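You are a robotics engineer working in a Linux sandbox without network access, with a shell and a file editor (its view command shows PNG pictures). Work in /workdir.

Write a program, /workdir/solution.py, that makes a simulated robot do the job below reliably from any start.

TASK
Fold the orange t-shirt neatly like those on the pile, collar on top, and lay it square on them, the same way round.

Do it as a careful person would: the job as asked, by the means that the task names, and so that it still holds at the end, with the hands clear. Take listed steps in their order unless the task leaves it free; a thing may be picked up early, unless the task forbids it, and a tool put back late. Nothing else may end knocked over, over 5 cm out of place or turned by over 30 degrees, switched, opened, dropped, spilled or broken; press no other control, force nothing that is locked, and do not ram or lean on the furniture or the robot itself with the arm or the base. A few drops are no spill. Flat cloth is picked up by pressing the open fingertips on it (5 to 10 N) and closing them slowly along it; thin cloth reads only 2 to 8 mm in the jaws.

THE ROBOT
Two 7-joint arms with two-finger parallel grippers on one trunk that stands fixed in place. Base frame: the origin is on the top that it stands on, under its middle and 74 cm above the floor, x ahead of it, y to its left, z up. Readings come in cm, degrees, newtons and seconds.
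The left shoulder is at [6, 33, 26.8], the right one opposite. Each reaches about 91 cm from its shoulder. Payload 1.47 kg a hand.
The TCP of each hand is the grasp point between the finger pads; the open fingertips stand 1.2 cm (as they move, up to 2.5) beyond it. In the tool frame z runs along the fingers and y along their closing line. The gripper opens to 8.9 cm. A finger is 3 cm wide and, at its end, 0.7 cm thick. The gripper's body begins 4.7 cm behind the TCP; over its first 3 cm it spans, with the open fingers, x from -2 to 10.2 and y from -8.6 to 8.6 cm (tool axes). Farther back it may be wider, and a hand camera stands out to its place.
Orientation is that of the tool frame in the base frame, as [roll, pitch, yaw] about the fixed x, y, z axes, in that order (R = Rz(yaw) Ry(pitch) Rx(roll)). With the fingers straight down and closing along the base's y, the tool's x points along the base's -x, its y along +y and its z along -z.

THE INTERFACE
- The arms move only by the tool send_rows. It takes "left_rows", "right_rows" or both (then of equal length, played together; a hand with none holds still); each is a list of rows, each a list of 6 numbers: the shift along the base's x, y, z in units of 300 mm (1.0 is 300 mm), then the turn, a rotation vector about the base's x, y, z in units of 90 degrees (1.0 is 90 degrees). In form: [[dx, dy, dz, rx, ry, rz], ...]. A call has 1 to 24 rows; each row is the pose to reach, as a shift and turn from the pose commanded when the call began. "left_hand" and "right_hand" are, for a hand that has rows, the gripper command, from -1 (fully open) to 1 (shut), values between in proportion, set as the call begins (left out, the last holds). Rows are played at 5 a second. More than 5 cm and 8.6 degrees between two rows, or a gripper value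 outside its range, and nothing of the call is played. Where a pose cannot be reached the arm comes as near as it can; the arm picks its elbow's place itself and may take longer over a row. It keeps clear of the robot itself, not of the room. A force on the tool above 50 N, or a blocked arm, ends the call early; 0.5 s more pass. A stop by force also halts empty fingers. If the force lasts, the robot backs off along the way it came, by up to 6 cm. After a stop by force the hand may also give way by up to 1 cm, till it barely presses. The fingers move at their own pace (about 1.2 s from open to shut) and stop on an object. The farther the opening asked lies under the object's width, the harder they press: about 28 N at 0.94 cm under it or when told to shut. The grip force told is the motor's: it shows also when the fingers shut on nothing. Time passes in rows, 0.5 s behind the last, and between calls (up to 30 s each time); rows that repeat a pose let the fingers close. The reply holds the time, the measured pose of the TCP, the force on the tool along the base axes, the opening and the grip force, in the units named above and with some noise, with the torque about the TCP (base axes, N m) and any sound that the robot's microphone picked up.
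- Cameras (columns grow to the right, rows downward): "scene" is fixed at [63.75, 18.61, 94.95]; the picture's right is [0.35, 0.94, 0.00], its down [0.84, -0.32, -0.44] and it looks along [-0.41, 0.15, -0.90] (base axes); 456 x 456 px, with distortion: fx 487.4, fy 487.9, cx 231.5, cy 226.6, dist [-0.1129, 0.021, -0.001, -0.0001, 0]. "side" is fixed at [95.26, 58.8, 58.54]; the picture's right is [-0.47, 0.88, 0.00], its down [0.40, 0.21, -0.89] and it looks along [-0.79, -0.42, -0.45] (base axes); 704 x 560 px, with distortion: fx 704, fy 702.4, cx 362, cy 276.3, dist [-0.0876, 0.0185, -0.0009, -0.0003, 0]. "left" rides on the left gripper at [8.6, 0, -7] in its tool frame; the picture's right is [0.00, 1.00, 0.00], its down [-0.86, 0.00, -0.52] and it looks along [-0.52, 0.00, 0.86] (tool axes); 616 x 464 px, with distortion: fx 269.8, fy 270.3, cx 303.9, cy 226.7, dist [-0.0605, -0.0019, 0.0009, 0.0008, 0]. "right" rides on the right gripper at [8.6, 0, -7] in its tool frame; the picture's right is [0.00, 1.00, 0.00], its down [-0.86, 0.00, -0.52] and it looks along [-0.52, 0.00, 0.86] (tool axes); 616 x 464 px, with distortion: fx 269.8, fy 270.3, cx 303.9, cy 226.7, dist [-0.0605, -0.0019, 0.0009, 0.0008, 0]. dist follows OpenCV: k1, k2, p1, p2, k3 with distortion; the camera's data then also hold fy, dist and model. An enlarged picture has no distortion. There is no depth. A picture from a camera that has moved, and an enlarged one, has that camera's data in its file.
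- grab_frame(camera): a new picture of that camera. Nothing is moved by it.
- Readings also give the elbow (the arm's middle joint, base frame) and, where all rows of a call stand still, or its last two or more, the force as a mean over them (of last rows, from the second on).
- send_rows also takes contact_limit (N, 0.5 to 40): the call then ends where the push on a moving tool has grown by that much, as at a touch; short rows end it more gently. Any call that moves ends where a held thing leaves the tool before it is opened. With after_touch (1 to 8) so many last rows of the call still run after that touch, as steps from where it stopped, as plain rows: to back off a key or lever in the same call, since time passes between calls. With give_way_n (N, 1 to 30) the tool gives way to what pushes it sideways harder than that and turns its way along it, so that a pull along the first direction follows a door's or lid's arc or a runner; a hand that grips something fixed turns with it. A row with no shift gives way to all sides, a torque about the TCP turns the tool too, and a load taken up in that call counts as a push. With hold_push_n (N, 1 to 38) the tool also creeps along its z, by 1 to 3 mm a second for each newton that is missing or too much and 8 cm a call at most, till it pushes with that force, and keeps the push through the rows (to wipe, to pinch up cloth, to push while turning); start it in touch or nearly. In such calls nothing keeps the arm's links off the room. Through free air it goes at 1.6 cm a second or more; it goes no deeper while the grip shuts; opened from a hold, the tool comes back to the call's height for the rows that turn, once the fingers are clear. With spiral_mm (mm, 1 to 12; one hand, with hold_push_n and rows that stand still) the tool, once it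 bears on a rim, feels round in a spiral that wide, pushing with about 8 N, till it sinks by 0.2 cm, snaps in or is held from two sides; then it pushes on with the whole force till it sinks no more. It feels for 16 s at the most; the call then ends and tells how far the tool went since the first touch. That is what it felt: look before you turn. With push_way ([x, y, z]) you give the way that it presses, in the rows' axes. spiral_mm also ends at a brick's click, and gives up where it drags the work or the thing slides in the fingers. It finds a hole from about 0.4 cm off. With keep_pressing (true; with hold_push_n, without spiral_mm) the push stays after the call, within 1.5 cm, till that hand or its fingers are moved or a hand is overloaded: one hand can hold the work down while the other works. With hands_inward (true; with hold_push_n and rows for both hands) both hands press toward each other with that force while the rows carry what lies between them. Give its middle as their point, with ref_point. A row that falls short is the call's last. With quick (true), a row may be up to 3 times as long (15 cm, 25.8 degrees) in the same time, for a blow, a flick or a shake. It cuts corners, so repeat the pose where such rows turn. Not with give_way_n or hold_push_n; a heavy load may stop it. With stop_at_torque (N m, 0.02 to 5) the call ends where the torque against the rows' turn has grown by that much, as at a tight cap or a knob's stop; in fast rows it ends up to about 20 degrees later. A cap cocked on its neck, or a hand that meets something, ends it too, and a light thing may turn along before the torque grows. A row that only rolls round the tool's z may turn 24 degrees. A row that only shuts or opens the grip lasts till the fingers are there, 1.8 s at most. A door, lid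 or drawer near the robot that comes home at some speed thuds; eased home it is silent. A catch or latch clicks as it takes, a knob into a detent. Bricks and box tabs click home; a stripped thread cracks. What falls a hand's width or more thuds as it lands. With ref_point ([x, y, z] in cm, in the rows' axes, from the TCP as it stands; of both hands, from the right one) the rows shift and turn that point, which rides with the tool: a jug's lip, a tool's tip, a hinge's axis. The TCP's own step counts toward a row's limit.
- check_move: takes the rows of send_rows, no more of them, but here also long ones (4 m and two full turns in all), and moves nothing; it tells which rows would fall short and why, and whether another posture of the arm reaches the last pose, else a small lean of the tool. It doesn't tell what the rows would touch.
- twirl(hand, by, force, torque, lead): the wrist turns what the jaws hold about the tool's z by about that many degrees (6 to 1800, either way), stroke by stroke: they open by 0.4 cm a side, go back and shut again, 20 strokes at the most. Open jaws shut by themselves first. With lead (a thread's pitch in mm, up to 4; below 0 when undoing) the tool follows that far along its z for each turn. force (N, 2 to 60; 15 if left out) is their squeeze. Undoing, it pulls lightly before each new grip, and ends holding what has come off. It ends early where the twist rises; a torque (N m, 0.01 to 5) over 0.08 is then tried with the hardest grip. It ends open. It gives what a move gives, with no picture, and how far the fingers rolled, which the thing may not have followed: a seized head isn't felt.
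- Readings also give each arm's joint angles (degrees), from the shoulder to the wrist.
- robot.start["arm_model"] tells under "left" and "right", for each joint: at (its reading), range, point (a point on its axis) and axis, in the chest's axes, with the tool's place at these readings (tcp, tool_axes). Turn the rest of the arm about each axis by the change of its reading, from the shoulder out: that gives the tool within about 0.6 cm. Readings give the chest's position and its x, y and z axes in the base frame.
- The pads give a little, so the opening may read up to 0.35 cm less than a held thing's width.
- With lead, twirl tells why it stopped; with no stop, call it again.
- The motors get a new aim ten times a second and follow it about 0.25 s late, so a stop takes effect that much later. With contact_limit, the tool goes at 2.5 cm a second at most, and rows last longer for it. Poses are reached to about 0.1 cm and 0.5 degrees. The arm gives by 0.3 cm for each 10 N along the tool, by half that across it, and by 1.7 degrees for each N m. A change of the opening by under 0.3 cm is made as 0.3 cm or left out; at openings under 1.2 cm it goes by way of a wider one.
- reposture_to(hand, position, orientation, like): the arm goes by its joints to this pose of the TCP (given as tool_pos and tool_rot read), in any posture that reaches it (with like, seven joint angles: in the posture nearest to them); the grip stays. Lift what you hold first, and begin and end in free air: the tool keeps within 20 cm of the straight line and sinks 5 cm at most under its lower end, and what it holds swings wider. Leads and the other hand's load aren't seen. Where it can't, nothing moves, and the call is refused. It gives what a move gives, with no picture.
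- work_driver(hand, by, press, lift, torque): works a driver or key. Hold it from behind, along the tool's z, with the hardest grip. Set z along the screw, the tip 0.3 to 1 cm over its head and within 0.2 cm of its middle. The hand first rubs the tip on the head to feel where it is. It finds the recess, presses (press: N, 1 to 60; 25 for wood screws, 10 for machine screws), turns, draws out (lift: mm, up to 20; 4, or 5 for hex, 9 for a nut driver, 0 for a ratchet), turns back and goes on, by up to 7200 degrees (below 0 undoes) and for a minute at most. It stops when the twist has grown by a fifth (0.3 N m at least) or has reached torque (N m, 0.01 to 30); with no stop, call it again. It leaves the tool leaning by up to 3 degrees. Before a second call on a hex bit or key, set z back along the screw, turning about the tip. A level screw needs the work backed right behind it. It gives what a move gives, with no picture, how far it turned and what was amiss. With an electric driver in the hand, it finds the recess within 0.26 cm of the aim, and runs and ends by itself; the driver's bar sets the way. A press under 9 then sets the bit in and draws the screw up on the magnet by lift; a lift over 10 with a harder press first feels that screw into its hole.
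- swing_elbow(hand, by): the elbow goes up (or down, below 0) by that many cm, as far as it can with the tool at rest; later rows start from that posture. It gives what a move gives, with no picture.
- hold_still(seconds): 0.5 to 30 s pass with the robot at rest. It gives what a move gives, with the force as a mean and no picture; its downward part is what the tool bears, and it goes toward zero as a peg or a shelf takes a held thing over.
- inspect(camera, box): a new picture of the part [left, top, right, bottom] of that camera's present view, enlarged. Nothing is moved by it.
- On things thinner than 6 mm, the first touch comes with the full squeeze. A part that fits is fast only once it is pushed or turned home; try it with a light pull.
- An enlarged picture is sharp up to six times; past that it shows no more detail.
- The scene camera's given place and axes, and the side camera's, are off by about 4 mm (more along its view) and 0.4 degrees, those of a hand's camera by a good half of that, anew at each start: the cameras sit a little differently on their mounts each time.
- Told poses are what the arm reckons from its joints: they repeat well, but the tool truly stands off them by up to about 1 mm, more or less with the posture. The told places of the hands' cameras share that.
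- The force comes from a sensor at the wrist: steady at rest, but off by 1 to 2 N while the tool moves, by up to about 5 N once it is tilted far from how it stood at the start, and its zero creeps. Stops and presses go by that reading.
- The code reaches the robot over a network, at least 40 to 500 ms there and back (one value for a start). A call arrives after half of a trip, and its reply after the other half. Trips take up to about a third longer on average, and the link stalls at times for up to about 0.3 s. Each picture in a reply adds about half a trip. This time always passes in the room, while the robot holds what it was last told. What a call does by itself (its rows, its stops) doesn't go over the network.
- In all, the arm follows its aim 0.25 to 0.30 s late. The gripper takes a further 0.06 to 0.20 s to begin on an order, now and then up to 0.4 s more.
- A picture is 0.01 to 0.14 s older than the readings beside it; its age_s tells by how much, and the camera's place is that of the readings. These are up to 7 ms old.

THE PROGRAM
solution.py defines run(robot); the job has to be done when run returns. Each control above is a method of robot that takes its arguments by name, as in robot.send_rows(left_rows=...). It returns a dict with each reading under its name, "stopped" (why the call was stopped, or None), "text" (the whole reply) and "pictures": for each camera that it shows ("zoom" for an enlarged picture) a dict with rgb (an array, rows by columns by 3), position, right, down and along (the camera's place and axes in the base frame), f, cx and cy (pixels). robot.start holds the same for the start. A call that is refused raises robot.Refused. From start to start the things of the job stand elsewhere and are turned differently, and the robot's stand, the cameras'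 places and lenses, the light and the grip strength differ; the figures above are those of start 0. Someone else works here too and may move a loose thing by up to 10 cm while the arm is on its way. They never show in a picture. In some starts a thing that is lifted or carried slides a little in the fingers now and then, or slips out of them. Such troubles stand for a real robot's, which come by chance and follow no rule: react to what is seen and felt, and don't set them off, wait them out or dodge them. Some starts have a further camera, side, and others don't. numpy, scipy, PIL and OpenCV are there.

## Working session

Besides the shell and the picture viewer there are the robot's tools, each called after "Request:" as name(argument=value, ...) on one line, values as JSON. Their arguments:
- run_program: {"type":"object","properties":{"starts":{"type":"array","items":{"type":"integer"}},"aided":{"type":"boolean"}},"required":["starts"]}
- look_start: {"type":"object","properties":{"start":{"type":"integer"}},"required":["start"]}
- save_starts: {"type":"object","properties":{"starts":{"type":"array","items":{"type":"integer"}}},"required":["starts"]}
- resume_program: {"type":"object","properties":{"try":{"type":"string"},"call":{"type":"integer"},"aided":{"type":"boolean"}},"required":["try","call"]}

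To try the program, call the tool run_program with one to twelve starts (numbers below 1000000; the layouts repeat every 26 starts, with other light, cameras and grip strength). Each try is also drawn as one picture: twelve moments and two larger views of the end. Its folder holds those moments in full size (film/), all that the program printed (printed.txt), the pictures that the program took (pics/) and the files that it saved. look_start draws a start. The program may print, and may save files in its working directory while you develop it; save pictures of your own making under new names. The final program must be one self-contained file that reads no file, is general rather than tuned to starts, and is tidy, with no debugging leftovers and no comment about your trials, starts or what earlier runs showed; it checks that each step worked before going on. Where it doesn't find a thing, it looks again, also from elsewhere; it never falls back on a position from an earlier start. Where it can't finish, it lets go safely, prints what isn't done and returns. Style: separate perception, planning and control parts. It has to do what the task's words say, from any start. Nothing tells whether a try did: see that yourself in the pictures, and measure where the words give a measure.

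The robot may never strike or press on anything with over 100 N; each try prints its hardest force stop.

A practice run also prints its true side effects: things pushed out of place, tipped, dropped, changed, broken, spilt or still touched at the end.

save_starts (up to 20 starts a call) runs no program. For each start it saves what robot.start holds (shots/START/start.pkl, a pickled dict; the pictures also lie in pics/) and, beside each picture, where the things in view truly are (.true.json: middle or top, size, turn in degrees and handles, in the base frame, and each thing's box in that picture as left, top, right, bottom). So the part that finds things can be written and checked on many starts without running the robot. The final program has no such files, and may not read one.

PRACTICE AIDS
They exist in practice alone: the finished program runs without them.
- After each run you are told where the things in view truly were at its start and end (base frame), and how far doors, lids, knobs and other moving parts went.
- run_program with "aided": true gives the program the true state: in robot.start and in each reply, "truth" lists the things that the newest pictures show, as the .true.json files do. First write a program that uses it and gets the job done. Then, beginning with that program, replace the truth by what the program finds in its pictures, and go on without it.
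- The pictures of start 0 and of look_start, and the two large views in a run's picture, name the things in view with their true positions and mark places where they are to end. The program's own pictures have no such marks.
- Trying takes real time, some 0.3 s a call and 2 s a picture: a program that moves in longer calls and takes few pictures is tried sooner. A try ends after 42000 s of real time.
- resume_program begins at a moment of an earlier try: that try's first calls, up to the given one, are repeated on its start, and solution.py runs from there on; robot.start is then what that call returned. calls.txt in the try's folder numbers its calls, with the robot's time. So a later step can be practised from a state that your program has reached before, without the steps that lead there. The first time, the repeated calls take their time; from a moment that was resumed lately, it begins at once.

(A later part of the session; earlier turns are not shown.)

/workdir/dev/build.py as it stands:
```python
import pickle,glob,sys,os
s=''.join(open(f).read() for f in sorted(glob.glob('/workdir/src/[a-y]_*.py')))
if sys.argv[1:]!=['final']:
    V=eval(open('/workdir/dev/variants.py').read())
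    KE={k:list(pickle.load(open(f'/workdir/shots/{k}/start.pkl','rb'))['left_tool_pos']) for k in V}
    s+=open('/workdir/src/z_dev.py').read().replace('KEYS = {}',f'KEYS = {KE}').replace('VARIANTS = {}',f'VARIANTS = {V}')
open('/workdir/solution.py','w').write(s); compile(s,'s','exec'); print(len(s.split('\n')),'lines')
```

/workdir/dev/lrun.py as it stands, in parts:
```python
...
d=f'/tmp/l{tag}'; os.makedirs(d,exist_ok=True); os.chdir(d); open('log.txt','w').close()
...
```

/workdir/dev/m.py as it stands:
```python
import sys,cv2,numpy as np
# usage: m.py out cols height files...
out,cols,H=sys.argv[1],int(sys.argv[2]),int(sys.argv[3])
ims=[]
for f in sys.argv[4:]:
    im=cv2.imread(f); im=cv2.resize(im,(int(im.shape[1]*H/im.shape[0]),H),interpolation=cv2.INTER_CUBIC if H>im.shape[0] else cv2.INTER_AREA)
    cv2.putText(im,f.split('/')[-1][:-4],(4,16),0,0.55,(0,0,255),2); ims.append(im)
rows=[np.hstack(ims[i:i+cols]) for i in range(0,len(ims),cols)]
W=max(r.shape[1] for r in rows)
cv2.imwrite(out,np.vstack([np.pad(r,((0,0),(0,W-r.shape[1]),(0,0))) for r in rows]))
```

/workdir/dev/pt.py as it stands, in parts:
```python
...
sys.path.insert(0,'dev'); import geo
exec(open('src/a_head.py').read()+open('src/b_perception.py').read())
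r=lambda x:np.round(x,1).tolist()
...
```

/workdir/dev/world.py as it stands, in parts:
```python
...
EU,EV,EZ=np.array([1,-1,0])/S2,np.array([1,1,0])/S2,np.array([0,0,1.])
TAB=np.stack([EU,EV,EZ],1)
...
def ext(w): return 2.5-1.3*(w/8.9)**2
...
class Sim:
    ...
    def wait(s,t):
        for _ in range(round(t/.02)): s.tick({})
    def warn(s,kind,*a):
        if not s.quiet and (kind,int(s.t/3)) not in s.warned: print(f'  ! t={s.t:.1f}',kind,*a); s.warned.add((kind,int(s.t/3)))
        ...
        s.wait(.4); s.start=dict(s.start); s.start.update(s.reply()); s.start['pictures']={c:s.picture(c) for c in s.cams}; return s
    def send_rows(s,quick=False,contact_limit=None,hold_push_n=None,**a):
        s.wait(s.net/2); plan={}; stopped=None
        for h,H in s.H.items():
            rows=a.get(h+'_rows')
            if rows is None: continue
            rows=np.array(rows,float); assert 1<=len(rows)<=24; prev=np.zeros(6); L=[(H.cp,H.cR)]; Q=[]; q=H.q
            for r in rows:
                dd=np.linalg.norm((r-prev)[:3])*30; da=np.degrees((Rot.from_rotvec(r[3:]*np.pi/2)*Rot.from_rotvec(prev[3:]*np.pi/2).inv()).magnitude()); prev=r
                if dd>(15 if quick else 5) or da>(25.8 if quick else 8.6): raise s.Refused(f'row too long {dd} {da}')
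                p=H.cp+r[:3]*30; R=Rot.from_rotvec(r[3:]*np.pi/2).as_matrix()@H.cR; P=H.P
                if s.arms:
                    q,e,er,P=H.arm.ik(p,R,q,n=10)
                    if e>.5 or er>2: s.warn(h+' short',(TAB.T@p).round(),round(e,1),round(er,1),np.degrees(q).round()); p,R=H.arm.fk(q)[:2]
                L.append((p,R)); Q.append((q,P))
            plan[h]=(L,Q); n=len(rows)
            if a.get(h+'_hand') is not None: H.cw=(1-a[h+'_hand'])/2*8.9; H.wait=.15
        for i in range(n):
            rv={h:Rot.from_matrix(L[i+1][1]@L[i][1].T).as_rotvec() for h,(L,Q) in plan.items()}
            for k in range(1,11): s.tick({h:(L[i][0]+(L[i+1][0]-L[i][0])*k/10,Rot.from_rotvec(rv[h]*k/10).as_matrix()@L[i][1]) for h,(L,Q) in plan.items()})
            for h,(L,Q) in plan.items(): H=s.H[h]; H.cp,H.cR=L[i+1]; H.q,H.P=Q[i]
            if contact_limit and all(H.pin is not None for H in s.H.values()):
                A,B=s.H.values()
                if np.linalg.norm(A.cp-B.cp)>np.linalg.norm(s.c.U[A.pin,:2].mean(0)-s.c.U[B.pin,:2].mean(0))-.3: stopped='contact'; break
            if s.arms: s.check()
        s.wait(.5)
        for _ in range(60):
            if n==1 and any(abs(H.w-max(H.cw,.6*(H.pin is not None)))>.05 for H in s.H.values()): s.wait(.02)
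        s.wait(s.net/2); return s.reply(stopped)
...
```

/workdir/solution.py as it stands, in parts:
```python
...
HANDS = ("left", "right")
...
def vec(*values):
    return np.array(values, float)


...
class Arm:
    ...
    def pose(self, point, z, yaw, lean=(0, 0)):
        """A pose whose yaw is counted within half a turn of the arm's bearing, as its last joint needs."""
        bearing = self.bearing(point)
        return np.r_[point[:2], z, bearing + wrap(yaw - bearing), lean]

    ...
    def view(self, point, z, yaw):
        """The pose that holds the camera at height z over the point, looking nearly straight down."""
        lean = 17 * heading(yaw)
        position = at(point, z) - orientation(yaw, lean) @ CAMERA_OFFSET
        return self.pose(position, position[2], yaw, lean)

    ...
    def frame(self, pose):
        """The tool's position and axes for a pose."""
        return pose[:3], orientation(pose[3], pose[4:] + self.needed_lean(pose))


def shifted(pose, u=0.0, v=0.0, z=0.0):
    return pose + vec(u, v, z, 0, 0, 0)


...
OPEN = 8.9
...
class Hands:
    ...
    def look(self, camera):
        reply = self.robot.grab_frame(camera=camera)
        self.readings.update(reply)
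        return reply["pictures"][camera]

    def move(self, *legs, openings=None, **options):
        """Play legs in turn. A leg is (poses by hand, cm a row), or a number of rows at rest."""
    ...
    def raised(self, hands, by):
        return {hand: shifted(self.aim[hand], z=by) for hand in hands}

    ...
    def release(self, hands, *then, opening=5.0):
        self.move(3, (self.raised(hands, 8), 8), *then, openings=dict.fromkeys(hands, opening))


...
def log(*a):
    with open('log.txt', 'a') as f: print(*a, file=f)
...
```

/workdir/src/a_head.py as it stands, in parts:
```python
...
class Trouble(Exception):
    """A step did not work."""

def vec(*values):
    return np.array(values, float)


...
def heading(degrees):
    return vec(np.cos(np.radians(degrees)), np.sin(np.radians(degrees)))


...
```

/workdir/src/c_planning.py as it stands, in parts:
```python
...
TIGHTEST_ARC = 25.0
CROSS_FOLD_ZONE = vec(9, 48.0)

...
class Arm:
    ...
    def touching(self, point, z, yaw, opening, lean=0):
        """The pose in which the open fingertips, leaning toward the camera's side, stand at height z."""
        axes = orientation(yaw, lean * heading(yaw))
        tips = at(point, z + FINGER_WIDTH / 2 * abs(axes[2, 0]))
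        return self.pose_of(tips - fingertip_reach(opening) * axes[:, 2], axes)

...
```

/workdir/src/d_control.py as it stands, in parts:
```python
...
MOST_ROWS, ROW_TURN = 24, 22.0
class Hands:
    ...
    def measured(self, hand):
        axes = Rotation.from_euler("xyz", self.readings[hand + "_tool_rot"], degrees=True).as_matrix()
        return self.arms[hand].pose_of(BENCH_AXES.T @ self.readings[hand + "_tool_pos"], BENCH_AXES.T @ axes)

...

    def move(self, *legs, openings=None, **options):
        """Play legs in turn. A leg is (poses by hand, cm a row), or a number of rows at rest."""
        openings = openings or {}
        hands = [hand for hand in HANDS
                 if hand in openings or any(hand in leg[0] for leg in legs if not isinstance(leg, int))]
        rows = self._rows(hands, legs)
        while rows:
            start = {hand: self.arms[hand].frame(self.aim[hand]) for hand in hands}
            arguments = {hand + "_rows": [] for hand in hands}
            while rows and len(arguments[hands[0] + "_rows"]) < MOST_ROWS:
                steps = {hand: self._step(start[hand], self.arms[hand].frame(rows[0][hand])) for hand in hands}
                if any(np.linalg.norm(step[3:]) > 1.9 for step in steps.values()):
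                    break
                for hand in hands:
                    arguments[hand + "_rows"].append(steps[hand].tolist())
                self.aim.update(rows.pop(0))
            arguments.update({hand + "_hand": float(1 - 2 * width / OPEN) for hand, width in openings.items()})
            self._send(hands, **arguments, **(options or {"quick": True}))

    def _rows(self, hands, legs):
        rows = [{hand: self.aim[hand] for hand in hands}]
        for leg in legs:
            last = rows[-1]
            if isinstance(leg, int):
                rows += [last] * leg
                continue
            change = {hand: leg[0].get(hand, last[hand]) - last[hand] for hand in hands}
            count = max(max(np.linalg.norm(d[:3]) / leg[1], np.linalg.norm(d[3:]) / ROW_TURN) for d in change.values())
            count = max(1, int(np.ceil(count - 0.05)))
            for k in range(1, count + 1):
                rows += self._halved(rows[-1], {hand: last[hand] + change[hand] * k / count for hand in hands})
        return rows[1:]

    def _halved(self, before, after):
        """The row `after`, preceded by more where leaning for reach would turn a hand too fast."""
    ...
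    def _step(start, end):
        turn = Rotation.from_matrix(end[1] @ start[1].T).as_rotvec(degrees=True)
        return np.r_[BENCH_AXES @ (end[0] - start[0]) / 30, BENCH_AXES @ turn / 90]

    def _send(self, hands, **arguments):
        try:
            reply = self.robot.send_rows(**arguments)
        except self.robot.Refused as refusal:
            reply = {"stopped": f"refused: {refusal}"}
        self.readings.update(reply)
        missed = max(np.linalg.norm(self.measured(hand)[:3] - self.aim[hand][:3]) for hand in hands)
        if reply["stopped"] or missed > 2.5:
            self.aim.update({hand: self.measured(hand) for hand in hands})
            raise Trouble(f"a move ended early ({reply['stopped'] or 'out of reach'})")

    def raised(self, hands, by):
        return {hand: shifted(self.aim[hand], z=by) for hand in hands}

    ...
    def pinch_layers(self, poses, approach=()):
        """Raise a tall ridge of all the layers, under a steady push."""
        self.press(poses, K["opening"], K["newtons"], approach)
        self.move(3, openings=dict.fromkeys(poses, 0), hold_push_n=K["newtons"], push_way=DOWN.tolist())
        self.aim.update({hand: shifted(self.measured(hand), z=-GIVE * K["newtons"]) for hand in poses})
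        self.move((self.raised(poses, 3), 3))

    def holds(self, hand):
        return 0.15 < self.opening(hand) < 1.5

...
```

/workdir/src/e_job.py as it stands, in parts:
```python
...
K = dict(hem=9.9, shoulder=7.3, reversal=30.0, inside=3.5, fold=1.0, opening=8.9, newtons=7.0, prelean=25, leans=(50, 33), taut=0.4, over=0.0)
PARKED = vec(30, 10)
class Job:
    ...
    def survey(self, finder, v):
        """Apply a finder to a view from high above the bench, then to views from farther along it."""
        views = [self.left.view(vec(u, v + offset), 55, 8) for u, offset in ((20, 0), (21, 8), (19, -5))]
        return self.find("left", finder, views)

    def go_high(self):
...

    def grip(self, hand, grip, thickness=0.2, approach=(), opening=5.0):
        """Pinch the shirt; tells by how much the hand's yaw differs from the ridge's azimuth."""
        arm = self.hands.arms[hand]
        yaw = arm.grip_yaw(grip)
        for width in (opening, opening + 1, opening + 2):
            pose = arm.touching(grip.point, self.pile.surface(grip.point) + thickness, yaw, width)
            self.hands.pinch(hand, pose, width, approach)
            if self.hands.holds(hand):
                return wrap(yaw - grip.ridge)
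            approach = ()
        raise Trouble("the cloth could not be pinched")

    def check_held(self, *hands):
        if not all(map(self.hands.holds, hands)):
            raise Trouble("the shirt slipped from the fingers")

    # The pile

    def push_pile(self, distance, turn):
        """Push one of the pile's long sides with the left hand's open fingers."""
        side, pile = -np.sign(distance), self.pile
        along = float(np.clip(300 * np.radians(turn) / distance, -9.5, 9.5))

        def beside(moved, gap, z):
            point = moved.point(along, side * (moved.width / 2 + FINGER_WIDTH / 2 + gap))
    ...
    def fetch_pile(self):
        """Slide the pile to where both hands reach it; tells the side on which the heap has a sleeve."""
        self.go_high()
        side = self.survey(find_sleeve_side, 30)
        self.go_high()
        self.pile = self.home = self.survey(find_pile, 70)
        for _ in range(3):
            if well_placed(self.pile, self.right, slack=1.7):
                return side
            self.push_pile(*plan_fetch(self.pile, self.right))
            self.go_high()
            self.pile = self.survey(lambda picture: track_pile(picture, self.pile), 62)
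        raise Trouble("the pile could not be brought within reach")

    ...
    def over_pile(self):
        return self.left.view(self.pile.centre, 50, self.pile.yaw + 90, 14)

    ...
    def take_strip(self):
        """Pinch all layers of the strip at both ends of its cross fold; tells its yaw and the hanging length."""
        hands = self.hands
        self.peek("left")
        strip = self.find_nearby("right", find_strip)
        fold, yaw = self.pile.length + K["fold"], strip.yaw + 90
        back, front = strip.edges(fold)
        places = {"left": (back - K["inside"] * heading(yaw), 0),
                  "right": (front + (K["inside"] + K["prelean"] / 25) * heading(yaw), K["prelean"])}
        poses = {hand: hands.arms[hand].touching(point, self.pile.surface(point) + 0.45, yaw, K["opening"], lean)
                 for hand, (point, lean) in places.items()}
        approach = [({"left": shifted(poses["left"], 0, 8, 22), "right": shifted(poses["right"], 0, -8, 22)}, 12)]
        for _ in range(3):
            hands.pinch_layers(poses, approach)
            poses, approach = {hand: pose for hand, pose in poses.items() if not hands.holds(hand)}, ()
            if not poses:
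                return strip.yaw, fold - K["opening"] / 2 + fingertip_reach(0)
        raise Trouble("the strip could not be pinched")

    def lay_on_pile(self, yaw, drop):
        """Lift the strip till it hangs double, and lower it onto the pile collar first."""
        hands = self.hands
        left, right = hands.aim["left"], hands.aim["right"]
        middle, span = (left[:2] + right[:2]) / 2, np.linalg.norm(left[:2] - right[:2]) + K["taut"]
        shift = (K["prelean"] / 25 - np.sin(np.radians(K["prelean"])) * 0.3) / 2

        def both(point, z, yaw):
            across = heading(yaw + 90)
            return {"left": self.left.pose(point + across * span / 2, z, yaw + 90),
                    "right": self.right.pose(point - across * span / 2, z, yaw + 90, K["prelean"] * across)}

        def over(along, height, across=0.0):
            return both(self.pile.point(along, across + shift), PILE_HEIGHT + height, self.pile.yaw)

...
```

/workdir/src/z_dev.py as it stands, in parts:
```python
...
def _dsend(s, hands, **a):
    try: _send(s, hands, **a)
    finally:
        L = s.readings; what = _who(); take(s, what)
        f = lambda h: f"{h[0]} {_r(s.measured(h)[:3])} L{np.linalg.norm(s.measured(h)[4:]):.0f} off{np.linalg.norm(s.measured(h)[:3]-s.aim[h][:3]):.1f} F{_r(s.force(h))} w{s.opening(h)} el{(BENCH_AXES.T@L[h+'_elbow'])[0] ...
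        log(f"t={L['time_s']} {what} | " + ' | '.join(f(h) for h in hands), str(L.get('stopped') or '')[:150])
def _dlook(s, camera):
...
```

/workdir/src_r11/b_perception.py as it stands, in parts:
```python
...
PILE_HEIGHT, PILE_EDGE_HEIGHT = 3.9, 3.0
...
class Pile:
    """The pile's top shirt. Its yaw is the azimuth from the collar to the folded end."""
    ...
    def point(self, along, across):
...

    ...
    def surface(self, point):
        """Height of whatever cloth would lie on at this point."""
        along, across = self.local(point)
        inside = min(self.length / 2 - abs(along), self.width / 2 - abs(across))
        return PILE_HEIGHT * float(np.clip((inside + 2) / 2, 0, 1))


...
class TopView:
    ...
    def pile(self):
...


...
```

```bash
cd /workdir && python3 - <<'E'
p='src/e_job.py'; s=open(p).read()
s=s.replace('''        side = self.survey(find_sleeve_side, 30)
        self.go_high()
        self.pile = self.home = self.survey(find_pile, 70)
''','''        self.pile = self.home = self.survey(find_pile, 70)
        side = self.survey(find_sleeve_side, 30)
''')
s=s.replace("return strip.yaw, fold - K","return (back + front) / 2, strip.yaw, fold - K").replace("def lay_on_pile(self, yaw, drop)","def lay_on_pile(self, centre, yaw, drop)")
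s=s.replace('''        shift = (K["prelean"] / 25 - np.sin(np.radians(K["prelean"])) * 0.3) / 2
''','''        shift = (middle - centre) @ heading(yaw + 90)
''').replace("tells its yaw and the hanging length","tells that fold's middle, the strip's yaw and the hanging length")
open(p,'w').write(s)
p='src/d_control.py'; s=open(p).read()
s=s.replace("missed = max(np.linalg.norm(self.measured(hand)[:3] - self.aim[hand][:3]) for hand in hands)","missed = max(np.linalg.norm(self.measured(hand)[:3] - self.aim[hand][:3]) for hand in hands)")
open(p,'w').write(s)
E
sed -i 's/def send_rows(s,quick=False,contact_limit=None,hold_push_n=None,\*\*a)/def send_rows(s,quick=False,contact_limit=None,hold_push_n=None,push_way=None,**a)/' dev/world.py; sed -n 100,160p dev/world.py
```

```text
            d=Q[:,:3]@EU+45-Q[:,3]
            if d.min()<1: s.warn(h+' wall',d.min().round(1))
            on=(Q[:-5,:3]@EU<36+Q[:-5,3]); d=np.where(on,Q[:-5,2]-Q[:-5,3],9)
            if d.min()<0: s.warn(h+' table',d.min().round(1),d.argmin()//5)
        A,B=pts['left'],pts['right']; d=np.linalg.norm(A[:,None,:3]-B[None,:,:3],axis=2)-A[:,None,3]-B[None,:,3]
        if d.min()<2: s.warn('arms',d.min().round(1),np.array(np.unravel_index(d.argmin(),d.shape))//5)
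    def reply(s,stopped=None,pictures=None):
        r=dict(stopped=stopped,text='',time_s=round(s.t,1),pictures=pictures or {},truth=s.truth())
        for h,H in s.H.items():
            tip=H.p[2]+min((H.R@[0,y*H.w/2,ext(H.w)])[2] for y in(-1,1)); L=(H.p-s.pc)@s.pR; fl=3.9 if abs(L[0])<14.3 and abs(L[1])<18.6 else 0 if H.p@EU<36 else -99
            X=s.c.X; near=(np.hypot(X[:,0]-H.p[0],X[:,1]-H.p[1])<3)&(s.c.W>0); fl+=.6*near.any()
            r.update({h+'_tool_pos':H.p.round(2).tolist(),h+'_tool_rot':Rot.from_matrix(H.R).as_euler('xyz',degrees=True).round(1).tolist(),h+'_contact_force':[0,0,round(max(0,fl-tip)*25,1)],h+'_torque':[0,0,0],h+'_grip_width':round(float(H.w),2),h+'_finger_force':0,h+'_joint angles':np.degrees(H.q).round(1).tolist(),h+'_elbow':H.P[3].round(2).tolist()})
        return r
    def truth(s):
        X=s.c.X[:,:3].astype(float); r=cv2.boxPoints(cv2.minAreaRect(X[:,:2].astype(np.float32))); f=lambda p:np.round(p,1).tolist()
        return [dict(name='orange t-shirt',centre=f(X.mean(0)),corners=[f(X[np.argmin(np.hypot(*(X[:,:2]-p).T))]) for p in r],top_z=f(X[:,2].max()),own_corners=[f(s.pt(*p)) for p in((-HW,LEN),(HW,LEN),TIP,(-TIP[0],TIP[1]))],lies_open=0,neck=f(s.pt(0,2.2))),s.pile]
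    def begin(s):
        s.wait(.4); s.start=dict(s.start); s.start.update(s.reply()); s.start['pictures']={c:s.picture(c) for c in s.cams}; return s
    def send_rows(s,quick=False,contact_limit=None,hold_push_n=None,push_way=None,**a):
        s.wait(s.net/2); plan={}; stopped=None
        for h,H in s.H.items():
            rows=a.get(h+'_rows')
            if rows is None: continue
            rows=np.array(rows,float); assert 1<=len(rows)<=24; prev=np.zeros(6); L=[(H.cp,H.cR)]; Q=[]; q=H.q
            for r in rows:
                dd=np.linalg.norm((r-prev)[:3])*30; da=np.degrees((Rot.from_rotvec(r[3:]*np.pi/2)*Rot.from_rotvec(prev[3:]*np.pi/2).inv()).magnitude()); prev=r
                if dd>(15 if quick else 5) or da>(25.8 if quick else 8.6): raise s.Refused(f'row too long {dd} {da}')
                p=H.cp+r[:3]*30; R=Rot.from_rotvec(r[3:]*np.pi/2).as_matrix()@H.cR; P=H.P
                if s.arms:
                    q,e,er,P=H.arm.ik(p,R,q,n=10)
                    if e>.5 or er>2: s.warn(h+' short',(TAB.T@p).round(),round(e,1),round(er,1),np.degrees(q).round()); p,R=H.arm.fk(q)[:2]
                L.append((p,R)); Q.append((q,P))
            plan[h]=(L,Q); n=len(rows)
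            if a.get(h+'_hand') is not None: H.cw=(1-a[h+'_hand'])/2*8.9; H.wait=.15
        for i in range(n):
            rv={h:Rot.from_matrix(L[i+1][1]@L[i][1].T).as_rotvec() for h,(L,Q) in plan.items()}
            for k in range(1,11): s.tick({h:(L[i][0]+(L[i+1][0]-L[i][0])*k/10,Rot.from_rotvec(rv[h]*k/10).as_matrix()@L[i][1]) for h,(L,Q) in plan.items()})
            for h,(L,Q) in plan.items(): H=s.H[h]; H.cp,H.cR=L[i+1]; H.q,H.P=Q[i]
            if contact_limit and all(H.pin is not None for H in s.H.values()):
                A,B=s.H.values()
                if np.linalg.norm(A.cp-B.cp)>np.linalg.norm(s.c.U[A.pin,:2].mean(0)-s.c.U[B.pin,:2].mean(0))-.3: stopped='contact'; break
            if s.arms: s.check()
        s.wait(.5)
        for _ in range(60):
            if n==1 and any(abs(H.w-max(H.cw,.6*(H.pin is not None)))>.05 for H in s.H.values()): s.wait(.02)
        s.wait(s.net/2); return s.reply(stopped)
    def hold_still(s,seconds): s.wait(seconds); return s.reply()
    def grab_frame(s,camera):
        if camera not in s.cams: raise s.Refused('no camera')
        s.wait(s.net); return s.reply(pictures={camera:s.picture(camera)})
    def inspect(s,camera,box):
        s.wait(s.net); p=s.campose(camera); k=616/(box[2]-box[0]); p.update(f=p['f']*k,fy=p['f']*k,cx=(p['cx']-box[0])*k,cy=(p['cy']-box[1])*k); p['rgb']=s.render(p,616,int((box[3]-box[1])*k),camera); p.pop('dist'); return s.reply(pictures={'zoom':p})
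    # ---- pictures
    def campose(s,c):
        p=dict(s.cams[c]); p['dist']=np.zeros(5); p['fy']=p['f']
        if c in s.H: H=s.H[c]; p.update(position=H.p+H.R@[8.6,0,-7],right=H.R[:,1].copy(),down=H.R@[-.8556,0,-.5176],along=H.R@[-.5176,0,.8556])
        return p
    def picture(s,c):
        p=s.campose(c); p['rgb']=s.render(p,*{'scene':(456,456),'side':(704,560)}.get(c,(616,464)),c); return p
    def render(s,p,w,hh,cam=None,arms=True):
        if not hasattr(s,'fixed'):
```

```bash
cd /workdir && python3 - <<'E'
p='dev/world.py'; s=open(p).read()
s=s.replace("""            on=(Q[:-5,:3]@EU""","""            d=(95 if (TAB.T@s.home)[1]<60 else 123)-Q[:,:3]@TAB[:,1]-Q[:,3]
            if d.min()<2: s.warn(h+' endwall',d.min().round(1))
            on=(Q[:-5,:3]@EU""")
s=s.replace("tip=H.p[2]+min((H.R@[0,y*H.w/2,ext(H.w)])[2] for y in(-1,1))","tip=H.p[2]+min((H.R@[x,y*H.w/2,ext(H.w)])[2] for y in(-1,1) for x in(-1.5,1.5))")
s=s.replace("        s.wait(.4); s.start=dict(s.start)","        s.home=np.array(s.pc); s.wait(.4); s.start=dict(s.start)")
open(p,'w').write(s)
E
cat > dev/variants.py <<'E'
{
 20:dict(prelean=25,inside=4.5),
 24:dict(prelean=25,inside=3.0),
 4:dict(prelean=12,inside=4.5,leans=(45,26)),
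 1:dict(prelean=32,inside=3.5,leans=(53,37)),
 2:dict(prelean=15,inside=4.0),
}
E
python3 dev/build.py; (timeout 500 python3 dev/lrun.py 2 c=1.5 > /tmp/o2 2>&1 &  timeout 500 python3 dev/lrun.py 20 c=1.5 > /tmp/o20 2>&1; wait); for k in 2 20; do cat /tmp/o$k | cut -c1-200; grep -E ">|!!|Trace|Error" /tmp/l$k/log.txt | cut -c1-200; done
```

```text
896 lines
  ! t=34.2 arms 1.8 [2 5]
  ! t=36.1 arms 1.0 [2 5]
  ! t=80.2 arms 1.6 [2 3]
  ! t=81.0 arms 0.2 [2 5]
overhangs [-3.9  3.   4.1  0.8]
the folded shirt is not wholly in view
2 t 93 {'x': (np.float64(-3.7), np.float64(5.7)), 'y': (np.float64(6.0), np.float64(3.2)), 'size': (34.3, 37.8), 'ang': 1.2, 'fill': np.float64(0.852), 'neck': [17.9, 2.1, 1.0], 'top': 10.8}
   > find_pile Pile [6.1, 51.2] -3.0 29.3x37.9
   > plan_fetch 11 21
   > track_pile Pile [4.9, 60.5] 16.9 29.3x37.9
   > find_hem Grip [25.1, 36.3] 10
   > find_shoulder Grip [16.8, 15.0] 80
   > find_strip Strip yaw 90.4 collar 7.5 len 42.2 [[[5.0, 15.5], [34.2, 15.7]], [[4.5, 27.5], [34.2, 27.7]], [[4.2, 43.5], [34.5, 43.7]]][29.2, 29.7, 30.3]
   > track_pile Pile [0.8, 58.8] 0.0 29.3x37.9
   > overhangs [-3.9, 3.0, 4.1, 0.8]
   > plan_return -7.4 -3.1
   > overhangs FAILED the folded shirt is not wholly in view
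overhangs [-1.1  5.2  1.4  0.7]
overhangs [-0.9  5.5  6.2 -4.5]
20 t 88 {'x': (np.float64(-6.3), np.float64(-2.3)), 'y': (np.float64(-4.4), np.float64(-1.2)), 'size': (30.5, 41.6), 'ang': 5.2, 'fill': np.float64(0.834), 'neck': [-4.1, 15.5, 4.0], 'top': 11.6}
   > find_pile Pile [13.5, 75.7] 8.9 29.4x38.0
   > plan_fetch -7 3
   > track_pile Pile [14.4, 70.4] 11.3 29.4x38.0
   > find_hem Grip [25.2, 36.7] 13
   > find_shoulder Grip [17.4, 14.9] 77
   > find_strip Strip yaw 90.4 collar 8.0 len 41.7 [[[5.8, 16.0], [34.2, 16.2]], [[4.7, 28.0], [33.7, 28.2]], [[5.0, 44.0], [33.2, 44.2]]][28.4, 29.0, 28.2]
   > track_pile Pile [14.7, 70.3] 11.6 29.4x38.0
   > overhangs [-1.1, 5.2, 1.4, 0.7]
   > plan_return 5.5 -2.6
   > overhangs [-0.9, 5.5, 6.2, -4.5]
```

```bash
cd /workdir && sed -i 's/CROSS_FOLD_ZONE = vec(9, 48.0)/CROSS_FOLD_ZONE = vec(9, 47.0)/' src/c_planning.py; cut -c1-200 /tmp/l2/log.txt | grep -v "look" | sed -n '2,60p'; sed -n 88,99p dev/world.py
```

```text
t=2.5 fetch_pile/go_high | l [5.2,59.2,48.8] L17 off0.0 F[0.0,0.0,0.0] w8.9 el-25 j7 -44 | r [30.0,10.0,36.0] L0 off0.0 F[0.0,0.0,0.0] w8.9 el19 j7 -26 
   > find_pile Pile [6.1, 51.2] -3.0 29.3x37.9
   > plan_fetch 11 21
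t=7.6 fetch_pile/push_pile | l [19.5,47.2,15.6] L16 off0.0 F[0.0,0.0,0.0] w8.9 el-16 j7 110 
t=9.3 fetch_pile/go_high | l [5.2,59.2,48.8] L17 off0.0 F[0.0,0.0,0.0] w8.9 el-32 j7 -1 | r [30.0,10.0,36.0] L0 off0.0 F[0.0,0.0,0.0] w8.9 el19 j7 -26 
   > track_pile Pile [4.9, 60.5] 16.9 29.3x37.9
t=12.0 take_sleeves/grip/pinch/press | l [24.1,26.6,2.4] L0 off0.0 F[0.0,0.0,3.6] w6.0 el-6 j7 73 
t=12.9 take_sleeves/grip/pinch/press | l [24.1,26.6,2.2] L0 off0.0 F[0.0,0.0,6.4] w6.0 el-6 j7 73 
t=15.0 take_sleeves/grip/pinch | l [24.1,26.6,5.2] L0 off0.0 F[0.0,0.0,0.0] w0.6 el-8 j7 68 
t=20.2 take_sleeves | l [26.0,36.4,52.0] L3 off0.0 F[0.0,0.0,0.0] w0.6 el-10 j7 71 | r [16.1,3.6,32.8] L17 off0.0 F[0.0,0.0,0.0] w8.9 el18 j7 -14 
t=22.1 take_sleeves/grip/pinch/press | r [14.1,13.0,2.3] L0 off0.0 F[0.0,0.0,9.7] w5.0 el13 j7 8 
t=24.0 take_sleeves/grip/pinch | r [14.1,13.0,5.3] L0 off0.0 F[0.0,0.0,0.0] w0.6 el15 j7 12 
t=29.5 spread_hem | l [-9.8,71.9,27.2] L0 off0.0 F[0.0,0.0,0.0] w0.6 el-14 j7 19 | r [5.7,14.0,27.2] L15 off0.0 F[0.0,0.0,0.0] w0.6 el17 j7 -17 
t=30.8 spread_hem | l [-11.5,71.4,14.0] L0 off0.0 F[0.0,0.0,0.0] w0.6 el-21 j7 30 | r [4.0,13.5,14.0] L17 off0.0 F[0.0,0.0,0.0] w0.6 el18 j7 -22 
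t=33.3 spread_hem/release | l [18.1,38.0,30.8] L17 off0.0 F[0.0,0.0,0.0] w6.0 el-17 j7 -55 
   > find_hem Grip [25.1, 36.3] 10
t=35.0 spread_hem/grip/pinch/press | l [25.1,36.3,2.3] L0 off0.0 F[0.0,0.0,9.7] w5.0 el-3 j7 -43 
t=36.9 spread_hem/grip/pinch | l [25.1,36.3,5.3] L0 off0.0 F[0.0,0.0,0.0] w0.6 el-4 j7 -41 
t=42.4 spread_shoulder | l [17.7,68.0,22.3] L0 off0.0 F[0.0,0.0,0.0] w0.6 el1 j7 17 | r [17.7,15.0,19.3] L8 off0.0 F[0.0,0.0,0.0] w0.6 el12 j7 -21 
t=44.3 spread_shoulder | l [35.0,68.0,7.0] L0 off0.0 F[0.0,0.0,0.0] w0.6 el8 j7 32 | r [35.0,15.0,4.0] L0 off0.0 F[0.0,0.0,0.0] w0.6 el23 j7 -28 
t=46.2 spread_shoulder/release | r [18.1,16.2,28.8] L17 off0.0 F[0.0,0.0,0.0] w5.0 el10 j7 -30 
   > find_shoulder Grip [16.8, 15.0] 80
t=47.9 spread_shoulder/grip/pinch/press | r [16.8,15.0,2.3] L0 off0.0 F[0.0,0.0,9.7] w5.0 el8 j7 -16 
t=49.8 spread_shoulder/grip/pinch | r [16.8,15.0,5.3] L0 off0.0 F[0.0,0.0,0.0] w0.6 el9 j7 -13 
t=55.3 tuck_sides | l [4.5,70.5,32.7] L0 off0.0 F[0.0,0.0,0.0] w0.6 el-7 j7 12 | r [4.0,9.5,30.0] L28 off0.0 F[0.0,0.0,0.0] w0.6 el12 j7 -12 
t=58.2 tuck_sides | l [31.0,70.5,5.9] L0 off0.0 F[0.0,0.0,0.0] w0.6 el7 j7 27 | r [32.0,9.5,3.2] L0 off0.0 F[0.0,0.0,0.0] w0.6 el13 j7 -47 
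t=60.5 tuck_sides/release | l [20.0,48.1,40.8] L17 off0.0 F[0.0,0.0,0.0] w4.5 el-12 j7 47 | r [20.0,21.1,38.8] L17 off0.0 F[0.0,0.0,0.0] w4.5 el8 j7 -23 
   > find_strip Strip yaw 90.4 collar 7.5 len 42.2 [[[5.0, 15.5], [34.2, 15.7]], [[4.5, 27.5], [34.2, 27.7]], [[4.2, 43.5], [34.5, 43.7]]][29.2, 29.7, 30.3]
t=63.4 take_strip/pinch_layers/press | l [8.3,46.4,5.4] L0 off0.0 F[0.0,0.0,0.0] w8.9 el-6 j7 102 | r [29.9,46.6,1.8] L15 off0.0 F[0.0,0.0,8.8] w8.9 el42 j7 -81 
t=64.3 take_strip/pinch_layers/press | l [8.3,46.4,4.8] L0 off0.0 F[0.0,0.0,0.0] w8.9 el-5 j7 101 | r [29.9,46.6,1.9] L15 off0.0 F[0.0,0.0,7.4] w8.9 el42 j7 -81 
t=65.2 take_strip/pinch_layers/press | l [8.3,46.4,4.3] L0 off0.0 F[0.0,0.0,0.0] w8.9 el-5 j7 101 | r [29.9,46.6,1.9] L15 off0.0 F[0.0,0.0,7.1] w8.9 el42 j7 -81 
t=66.1 take_strip/pinch_layers/press | l [8.3,46.4,3.8] L0 off0.0 F[0.0,0.0,0.0] w8.9 el-5 j7 100 | r [29.9,46.6,1.9] L15 off0.0 F[0.0,0.0,7.0] w8.9 el42 j7 -81 
t=67.0 take_strip/pinch_layers/press | l [8.3,46.4,3.3] L0 off0.0 F[0.0,0.0,0.0] w8.9 el-5 j7 100 | r [29.9,46.6,1.9] L15 off0.0 F[0.0,0.0,7.0] w8.9 el42 j7 -81 
t=67.9 take_strip/pinch_layers/press | l [8.3,46.4,2.8] L0 off0.0 F[0.0,0.0,71.5] w8.9 el-4 j7 99 | r [29.9,46.6,1.9] L15 off0.0 F[0.0,0.0,7.0] w8.9 el42 j7 -81 
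t=69.0 take_strip/pinch_layers/press | l [8.3,46.4,5.1] L0 off0.0 F[0.0,0.0,14.1] w8.9 el-6 j7 102 | r [29.9,46.6,1.9] L15 off0.0 F[0.0,0.0,7.0] w8.9 el42 j7 -81 
t=69.9 take_strip/pinch_layers/press | l [8.3,46.4,5.4] L0 off0.0 F[0.0,0.0,7.6] w8.9 el-6 j7 102 | r [29.9,46.6,1.9] L15 off0.0 F[0.0,0.0,7.0] w8.9 el42 j7 -81 
t=71.2 take_strip/pinch_layers | l [8.3,46.4,5.4] L0 off0.0 F[0.0,0.0,39.7] w1.06 el-6 j7 102 | r [29.9,46.6,1.9] L15 off0.0 F[0.0,0.0,37.9] w1.06 el42 j7 -81 
t=72.1 take_strip/pinch_layers | l [8.3,46.4,8.4] L0 off0.2 F[0.0,0.0,0.0] w0.6 el-7 j7 104 | r [29.9,46.6,4.9] L15 off0.2 F[0.0,0.0,0.0] w0.6 el41 j7 -81 
t=75.4 lay_on_pile | l [8.1,41.4,43.5] L0 off0.2 F[0.0,0.0,0.0] w0.6 el-13 j7 119 | r [30.2,41.6,43.5] L19 off0.2 F[0.0,0.0,0.0] w0.6 el38 j7 -81 
t=79.5 lay_on_pile | l [-16.5,65.8,43.5] L0 off0.2 F[0.0,0.0,0.0] w0.6 el-18 j7 18 | r [-10.1,44.7,43.5] L36 off0.2 F[0.0,0.0,0.0] w0.6 el22 j7 29 
   > track_pile Pile [0.8, 58.8] 0.0 29.3x37.9
t=84.8 lay_on_pile | l [18.2,70.1,8.1] L0 off0.2 F[0.0,0.0,0.0] w0.6 el-11 j7 52 | r [18.2,48.0,8.1] L15 off0.2 F[0.0,0.0,0.0] w0.6 el33 j7 32 
t=87.5 lay_on_pile/release | l [0.8,52.4,41.3] L14 off0.2 F[0.0,0.0,0.0] w4.5 el-20 j7 29 | r [30.0,10.0,36.2] L0 off0.2 F[0.0,0.0,0.0] w4.5 el17 j7 -31 
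   > overhangs [-3.9, 3.0, 4.1, 0.8]
   > plan_return -7.4 -3.1
t=91.4 return_pile/push_pile | l [3.7,69.9,15.4] L0 off0.2 F[0.0,0.0,0.0] w8.9 el-17 j7 29 
t=92.7 return_pile | l [0.3,45.0,41.3] L14 off0.2 F[0.0,0.0,0.0] w8.9 el-20 j7 24 
   > overhangs FAILED the folded shirt is not wholly in view
real 89
        for _ in range(round(t/.02)): s.tick({})
    def warn(s,kind,*a):
        if not s.quiet and (kind,int(s.t/3)) not in s.warned: print(f'  ! t={s.t:.1f}',kind,*a); s.warned.add((kind,int(s.t/3)))
    def body(s,H):
        P=H.P; sh=np.array([*P[0][:2],26.8]); el=P[3]; wr=P[5]; fl=H.p-H.R[:,2]*15
        return [(sh,P[2],6),(P[2],el,5.5),(el,wr,4.5),(wr,P[6],4.5),(P[6],fl,4.5),(fl,H.p-H.R[:,2]*7,5),(H.p-H.R[:,2]*8.5+H.R[:,0]*8.5,H.p-H.R[:,2]*8.5,2.5),(H.p-H.R[:,2]*6,H.p+H.R[:,2]*1,1.6)]
    def check(s):
        pts={}
        for h,H in s.H.items():
            Q=np.array([[*(a+(b-a)*f),r] for a,b,r in s.body(H) for f in(0,.25,.5,.75,1)]); pts[h]=Q
            d=np.hypot(Q[:,0],Q[:,1])-Q[:,3]-np.where(Q[:,2]<16,7,2.5)
            if d.min()<1: s.warn(h+' post',d.min().round(1),d.argmin()//5)
```

```bash
cd /workdir && python3 - <<'E'
p='src/e_job.py'; s=open(p).read()
s=s.replace('''            pose = arm.touching(grip.point, self.pile.surface(grip.point) + thickness, yaw, width)
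''','''            pose = arm.touching(grip.point, self.pile.under_fingers(grip.point, yaw, width) + thickness, yaw, width)
''')
s=s.replace('''self.pile.surface(point) + 0.45, yaw, K["opening"], lean)''','''self.pile.under_fingers(point, yaw, K["opening"]) + 0.45, yaw, K["opening"], lean)''')
open(p,'w').write(s)
p='src/b_perception.py'; s=open(p).read()
s=s.replace('''        return PILE_HEIGHT * float(np.clip((inside + 2) / 2, 0, 1))
''','''        return PILE_HEIGHT * float(np.clip(inside + 1.5, 0, 1))

    def under_fingers(self, point, yaw, opening):
        """The highest such surface under the fingertips of an open hand."""
        return max(self.surface(point + x * heading(yaw) + y * heading(yaw + 90))
                   for x in (-1.2, 1.2) for y in (-opening / 2, opening / 2))
''')
open(p,'w').write(s)
E
python3 dev/build.py && cp solution.py /tmp/full.py && cat >> solution.py <<'E'

def run(robot):
  try:
    j = Job(robot); h = j.hands; L, R = j.left, j.right
    j.go_high()
    poses = {"left": L.touching(vec(-28, 62), 0, 100, 8.9, 0), "right": R.touching(vec(26, 10), 0, 180, 8.9, 25)}
    h.pinch_layers(poses, [({k: shifted(p, z=15) for k, p in poses.items()}, 10)])
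    h.move((h.raised(HANDS, 25), 10))
    for c, yaw, pre in (((1.8, 64.4), 14, 12), ((4.5, 61), 18, 25)):
        P = j.pile = Pile(vec(*c), yaw, 27.4, 35.2); span = 17.3; log('pile', c)
        def both(point, z, yaw):
            a = heading(yaw + 90)
            return {"left": L.pose(point + a * span / 2, z, yaw + 90), "right": R.pose(point - a * span / 2, z, yaw + 90, pre * a)}
        h.move(({"left": L.view(vec(20, 54), 50, 90), "right": R.view(vec(20, 27), 48, 90)}, 12))
        p = both(vec(19.5, 41.5), 14, 91)
        h.move(({"left": shifted(p["left"], 0, 8, 12), "right": shifted(p["right"], 0, -8, 12)}, 10), (p, 4))
        h.move((both(vec(19.5, 36), 41, 91), 5)); h.look('side')
        turn = yaw - 91
        h.move((both(vec(17, 47), 41, 91 + .25 * turn), 4), (both(P.point(-6.6, -4), 41, 91 + .75 * turn), 5), (both(P.point(-17.6, 0), 41, yaw), 3.5)); h.look('side'); h.look('scene')
        h.move((both(P.point(-2, 0), 23, yaw), 4), (both(P.point(16, 0), 12, yaw), 4))
        h.release(HANDS, ({"right": shifted(h.aim["right"], 0, -25, 22)}, 12), ({"left": j.over_pile(), "right": R.pose(PARKED, 36, 100)}, 12), opening=4.5)
        h.move(({"left": L.touching(P.point(-9, -17.7), 14, yaw + 90, OPEN, 16)}, 12))
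        h.move(({"left": j.over_pile()}, 12), openings={"left": 0, "right": 0})
  except Exception as e: log(traceback.format_exc()); print(e)
  log('real', round(time.time() - _t0))
E
```

```text
901 lines
```

Request:
run_program(starts=[3], aided=true)

```text
start 3: the program ran to its end; ended at 9 s after 4 calls; force stops 0; side effects: none; picture: runs/012_start3/film.png
truly, at the start (base frame, cm): orange t-shirt middle [36.3, 16.6, 2.8], its own corners (two of the hem, then the upper outer ends) [[45.6, 19.6, 0.1], [35.3, 25.0, 1.8], [51.0, 18.7, 0.1], [27.1, 4.0, 0.1]], the middle of its top edge [27.1, 29.7, 1.3], 18% lying open; folded t-shirt middle [60.8, 46.6, 2.9], turned 36.0 degrees; folded t-shirt middle [60.5, 48.4, 0.9], turned 34.0 degrees
truly, at the end (base frame, cm): orange t-shirt middle [36.3, 16.6, 2.8], its own corners (two of the hem, then the upper outer ends) [[45.6, 19.6, 0.1], [35.3, 25.0, 1.8], [51.0, 18.7, 0.1], [27.1, 4.0, 0.1]], the middle of its top edge [27.1, 29.7, 1.3], 18% lying open; folded t-shirt middle [60.5, 48.4, 0.9], turned 34.0 degrees; folded t-shirt middle [60.8, 46.6, 2.9], turned 36.0 degrees
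a move ended early (stopped in row 1 (left hand): the held thing left the tool; the commanded pose is now the measured one)
```

```bash
cd /workdir; cat runs/012_start3/log.txt | cut -c1-330; cat runs/012_start3/calls.txt | cut -c1-200
```

```text
t=2.3 go_high | l [1.8,58.6,44.9] L12 off0.0 F[-0.2,-0.1,0.2] w8.88 el-22 j7 11 | r [28.2,16.2,34.8] L0 off0.1 F[0.2,0.4,-0.1] w8.88 el26 j7 -50 
t=3.8 go_high | l [5.2,59.2,48.8] L17 off0.1 F[-0.2,-0.4,-0.7] w8.88 el-22 j7 -49 | r [30.0,10.0,35.9] L0 off0.1 F[0.3,0.6,-0.2] w8.88 el23 j7 -20 
t=6.3 pinch_layers/press | l [-28.1,62.0,1.2] L0 off0.3 F[-0.4,-1.5,6.4] w8.92 el-20 j7 -9 | r [26.2,10.1,1.8] L25 off0.3 F[-1.1,-1.3,7.4] w8.92 el28 j7 -143 
t=8.5 pinch_layers | l [-28.1,62.2,2.5] L0 off0.0 F[-0.4,-4.6,17.0] w1.48 el-20 j7 -7 | r [26.5,10.1,2.9] L24 off0.0 F[-0.4,-0.3,0.5] w0.0 el29 j7 -138 stopped in row 1 (left hand): the held thing left the tool; the commanded pose is now the measured one
Traceback (most recent call last):
  File "solution.py", line 907, in run
    h.pinch_layers(poses, [({k: shifted(p, z=15) for k, p in poses.items()}, 10)])
    ~~~~~~~~~~~~~~^^^^^^^^^^^^^^^^^^^^^^^^^^^^^^^^^^^^^^^^^^^^^^^^^^^^^^^^^^^^^^^^
  File "solution.py", line 590, in pinch_layers
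    self.move(3, openings=dict.fromkeys(poses, 0), hold_push_n=K["newtons"], push_way=DOWN.tolist())
    ~~~~~~~~~^^^^^^^^^^^^^^^^^^^^^^^^^^^^^^^^^^^^^^^^^^^^^^^^^^^^^^^^^^^^^^^^^^^^^^^^^^^^^^^^^^^^^^^
  File "solution.py", line 519, in move
    self._send(hands, **arguments, **(options or {"quick": True}))
    ~~~~~~~~~~^^^^^^^^^^^^^^^^^^^^^^^^^^^^^^^^^^^^^^^^^^^^^^^^^^^^
  File "solution.py", line 852, in _dsend
    try: _send(s, hands, **a)
         ~~~~~^^^^^^^^^^^^^^^
  File "solution.py", line 559, in _send
    raise Trouble(f"a move ended early ({reply['stopped'] or 'out of reach'})")
<run_path>.Trouble: a move ended early (stopped in row 1 (left hand): the held thing left the tool; the commanded pose is now the measured one)

real 28
1 2.3 s send_rows
2 3.8 s send_rows
3 6.3 s send_rows
4 8.5 s send_rows
```

```bash
cd /workdir && python3 - <<'E'
p='src/d_control.py'; s=open(p).read()
a=s.index('    def move(self'); b=s.index('    def _rows')
s=s[:a]+'''    def move(self, *legs, openings=None, **options):
        """Play legs in turn. A leg is (poses by hand, cm a row), or a number of rows at rest."""
        openings = openings or {}
        hands = [hand for hand in HANDS
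                 if hand in openings or any(hand in leg[0] for leg in legs if not isinstance(leg, int))]
        holding = [hand for hand in HANDS if self.holds(hand) and hand not in openings]
        grips = {hand + "_hand": float(1 - 2 * width / OPEN) for hand, width in openings.items()}
        rows = self._rows(hands, legs)
        while rows:
            steps = self._steps(hands, rows)
            count = len(steps[hands[0] + "_rows"])
            stop = self._send(hands, **steps, **grips, **(options or {"quick": True}))
            misses = [max(np.linalg.norm((self.measured(hand) - row[hand])[:3]) for hand in hands) for row in rows[:count]]
            if stop or misses[-1] > 2.5:
                self.aim.update({hand: self.measured(hand) for hand in hands})
                if "left the tool" not in stop:
                    raise Trouble(f"a move ended early ({stop or 'out of reach'})")
                count = int(np.argmin(misses)) + 1
            else:
                self.aim.update(rows[count - 1])
            if not all(map(self.holds, holding)):
                raise Slip("the shirt slipped from the fingers")
            rows = rows[count:]

    def _steps(self, hands, rows):
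        """As many of the rows as one call takes, in that call's terms."""
        starts = {hand: self.arms[hand].frame(self.aim[hand]) for hand in hands}
        steps = {hand: [self._step(starts[hand], self.arms[hand].frame(row[hand])) for row in rows[:MOST_ROWS]]
                 for hand in hands}
        turns = np.max([np.linalg.norm(np.array(steps[hand])[:, 3:], axis=1) for hand in hands], 0)
        count = int(np.argmax(np.r_[turns, 2] > 1.7))
        return {hand + "_rows": [step.tolist() for step in steps[hand][:count]] for hand in hands}

'''+s[b:]
a=s.index('    def _send'); b=s.index('    def raised')
s=s[:a]+'''    def _send(self, hands, **arguments):
        """One call; tells why it stopped, if it did."""
        try:
            reply = self.robot.send_rows(**arguments)
        except self.robot.Refused as refusal:
            return f"refused: {refusal}"
        self.readings.update(reply)
        return reply["stopped"] or ""

'''+s[b:]
s=s.replace('''        self.move(3, openings=dict.fromkeys(poses, 0), hold_push_n=K["newtons"], push_way=DOWN.tolist())
''','''        self.move(3, openings=dict.fromkeys(poses, 0), hold_push_n=K["newtons"], push_way=DOWN.tolist())
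''').replace('''        self.move((self.raised(poses, 3), 3))
''','''        self.move((self.raised(poses, 3), 3), openings=dict.fromkeys(poses, 0))
''')
open(p,'w').write(s)
p='src/a_head.py'; s=open(p).read()
s=s.replace('''def vec(''','''class Slip(Trouble):
    """A hand lost the cloth."""


def vec(''',1)
open(p,'w').write(s)
p='src/e_job.py'; s=open(p).read()
import re
s=re.sub(r'        self.check_held\(.*\)\n','',s)
a=s.index('    def check_held'); b=s.index('    # The pile')
s=s[:a]+s[b:]
open(p,'w').write(s)
p='src/z_dev.py'; s=open(p).read()
s=s.replace("    try: _send(s, hands, **a)\n    finally:\n","    stop = _send(s, hands, **a)\n    if 1:\n").replace(" off{np.linalg.norm(s.measured(h)[:3]-s.aim[h][:3]):.1f}","").replace("str(L.get('stopped') or '')[:150])","stop[:150])\n    return stop")
open(p,'w').write(s)
E
sed -n '/^def run(robot):$/,$p' solution.py | awk '/^  try:/{f=1} f' > /tmp/test_tail.py; python3 dev/build.py && (echo; echo 'def run(robot):'; cat /tmp/test_tail.py) >> solution.py; tail -30 solution.py | head -8
```

```text
909 lines
    for h in hands:
        y = [s.aim[h][3]] + [r[h][3] for r in rows]
        if np.ptp(y) > 150 and s.opening(h) < 1: log('   !! big turn', h, _r(y))
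    return rows
Hands._rows = _drows

def run(robot):
  try:
```

Request:
run_program(starts=[3], aided=true)

```text
start 3: the program ran to its end; ended at 11 s after 5 calls; force stops 1, the hardest at 63 N; side effects: none; picture: runs/013_start3/film.png
truly, at the start (base frame, cm): orange t-shirt middle [36.3, 16.6, 2.8], its own corners (two of the hem, then the upper outer ends) [[45.6, 19.6, 0.1], [35.3, 25.0, 1.8], [51.0, 18.7, 0.1], [27.1, 4.0, 0.1]], the middle of its top edge [27.1, 29.7, 1.3], 18% lying open; folded t-shirt middle [60.8, 46.6, 2.9], turned 36.0 degrees; folded t-shirt middle [60.5, 48.4, 0.9], turned 34.0 degrees
truly, at the end (base frame, cm): orange t-shirt middle [36.3, 16.6, 2.8], its own corners (two of the hem, then the upper outer ends) [[45.6, 19.6, 0.1], [35.3, 25.0, 1.8], [51.0, 18.7, 0.1], [27.1, 4.0, 0.1]], the middle of its top edge [27.1, 29.7, 1.3], 18% lying open; folded t-shirt middle [60.5, 48.4, 0.9], turned 34.0 degrees; folded t-shirt middle [60.8, 46.6, 2.9], turned 36.0 degrees
a move ended early (stopped in row 2 (right hand): the force on the tool passed its limit at 63 N (the readings are from after the stop); the commanded pose is now the measured one)
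```

```bash
cd /workdir && cat runs/013_start3/log.txt | grep -v look | cut -c1-250;  python3 dev/m.py out/a.png 3 400 $(ls runs/013_start3/pics/*_s*.png | tail -6)
```

```text
t=2.4 go_high | l [1.9,58.5,44.9] L12 F[-0.2,0.2,-0.1] w8.88 el-22 j7 11 | r [28.2,16.3,34.9] L0 F[0.1,0.1,0.4] w8.88 el26 j7 -50 
t=3.9 go_high | l [5.2,59.2,48.8] L17 F[-0.4,-0.3,-1.1] w8.88 el-22 j7 -49 | r [30.0,9.9,35.9] L0 F[0.6,-0.1,0.1] w8.88 el23 j7 -20 
t=6.4 pinch_layers/press | l [-28.1,62.0,1.2] L0 F[0.1,-1.6,7.2] w8.92 el-20 j7 -9 | r [26.2,10.0,1.8] L25 F[-0.5,-1.5,9.4] w8.92 el28 j7 -143 
t=9.1 pinch_layers | l [-28.1,62.1,2.5] L0 F[-1.6,-2.8,6.1] w3.37 el-20 j7 -7 | r [26.3,10.1,3.0] L25 F[0.4,-2.3,4.7] w1.78 el29 j7 -138 stopped in row 1 (right hand): the held thing left the tool; the commanded pose is now the measured one
t=10.4 pinch_layers | l [-28.1,62.2,2.4] L0 F[0.4,-2.4,6.6] w0.0 el-20 j7 -8 | r [26.3,10.2,2.9] L25 F[-0.4,-0.1,0.4] w0.0 el29 j7 -138 stopped in row 2 (right hand): the force on the tool passed its limit at 63 N (the readings are from after the sto
Traceback (most recent call last):
  File "solution.py", line 915, in run
    h.pinch_layers(poses, [({k: shifted(p, z=15) for k, p in poses.items()}, 10)])
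    ~~~~~~~~~~~~~~^^^^^^^^^^^^^^^^^^^^^^^^^^^^^^^^^^^^^^^^^^^^^^^^^^^^^^^^^^^^^^^^
  File "solution.py", line 606, in pinch_layers
    self.move(3, openings=dict.fromkeys(poses, 0), hold_push_n=K["newtons"], push_way=DOWN.tolist())
    ~~~~~~~~~^^^^^^^^^^^^^^^^^^^^^^^^^^^^^^^^^^^^^^^^^^^^^^^^^^^^^^^^^^^^^^^^^^^^^^^^^^^^^^^^^^^^^^^
  File "solution.py", line 522, in move
    raise Trouble(f"a move ended early ({stop or 'out of reach'})")
<run_path>.Trouble: a move ended early (stopped in row 2 (right hand): the force on the tool passed its limit at 63 N (the readings are from after the stop); the commanded pose is now the measured one)

real 31
```

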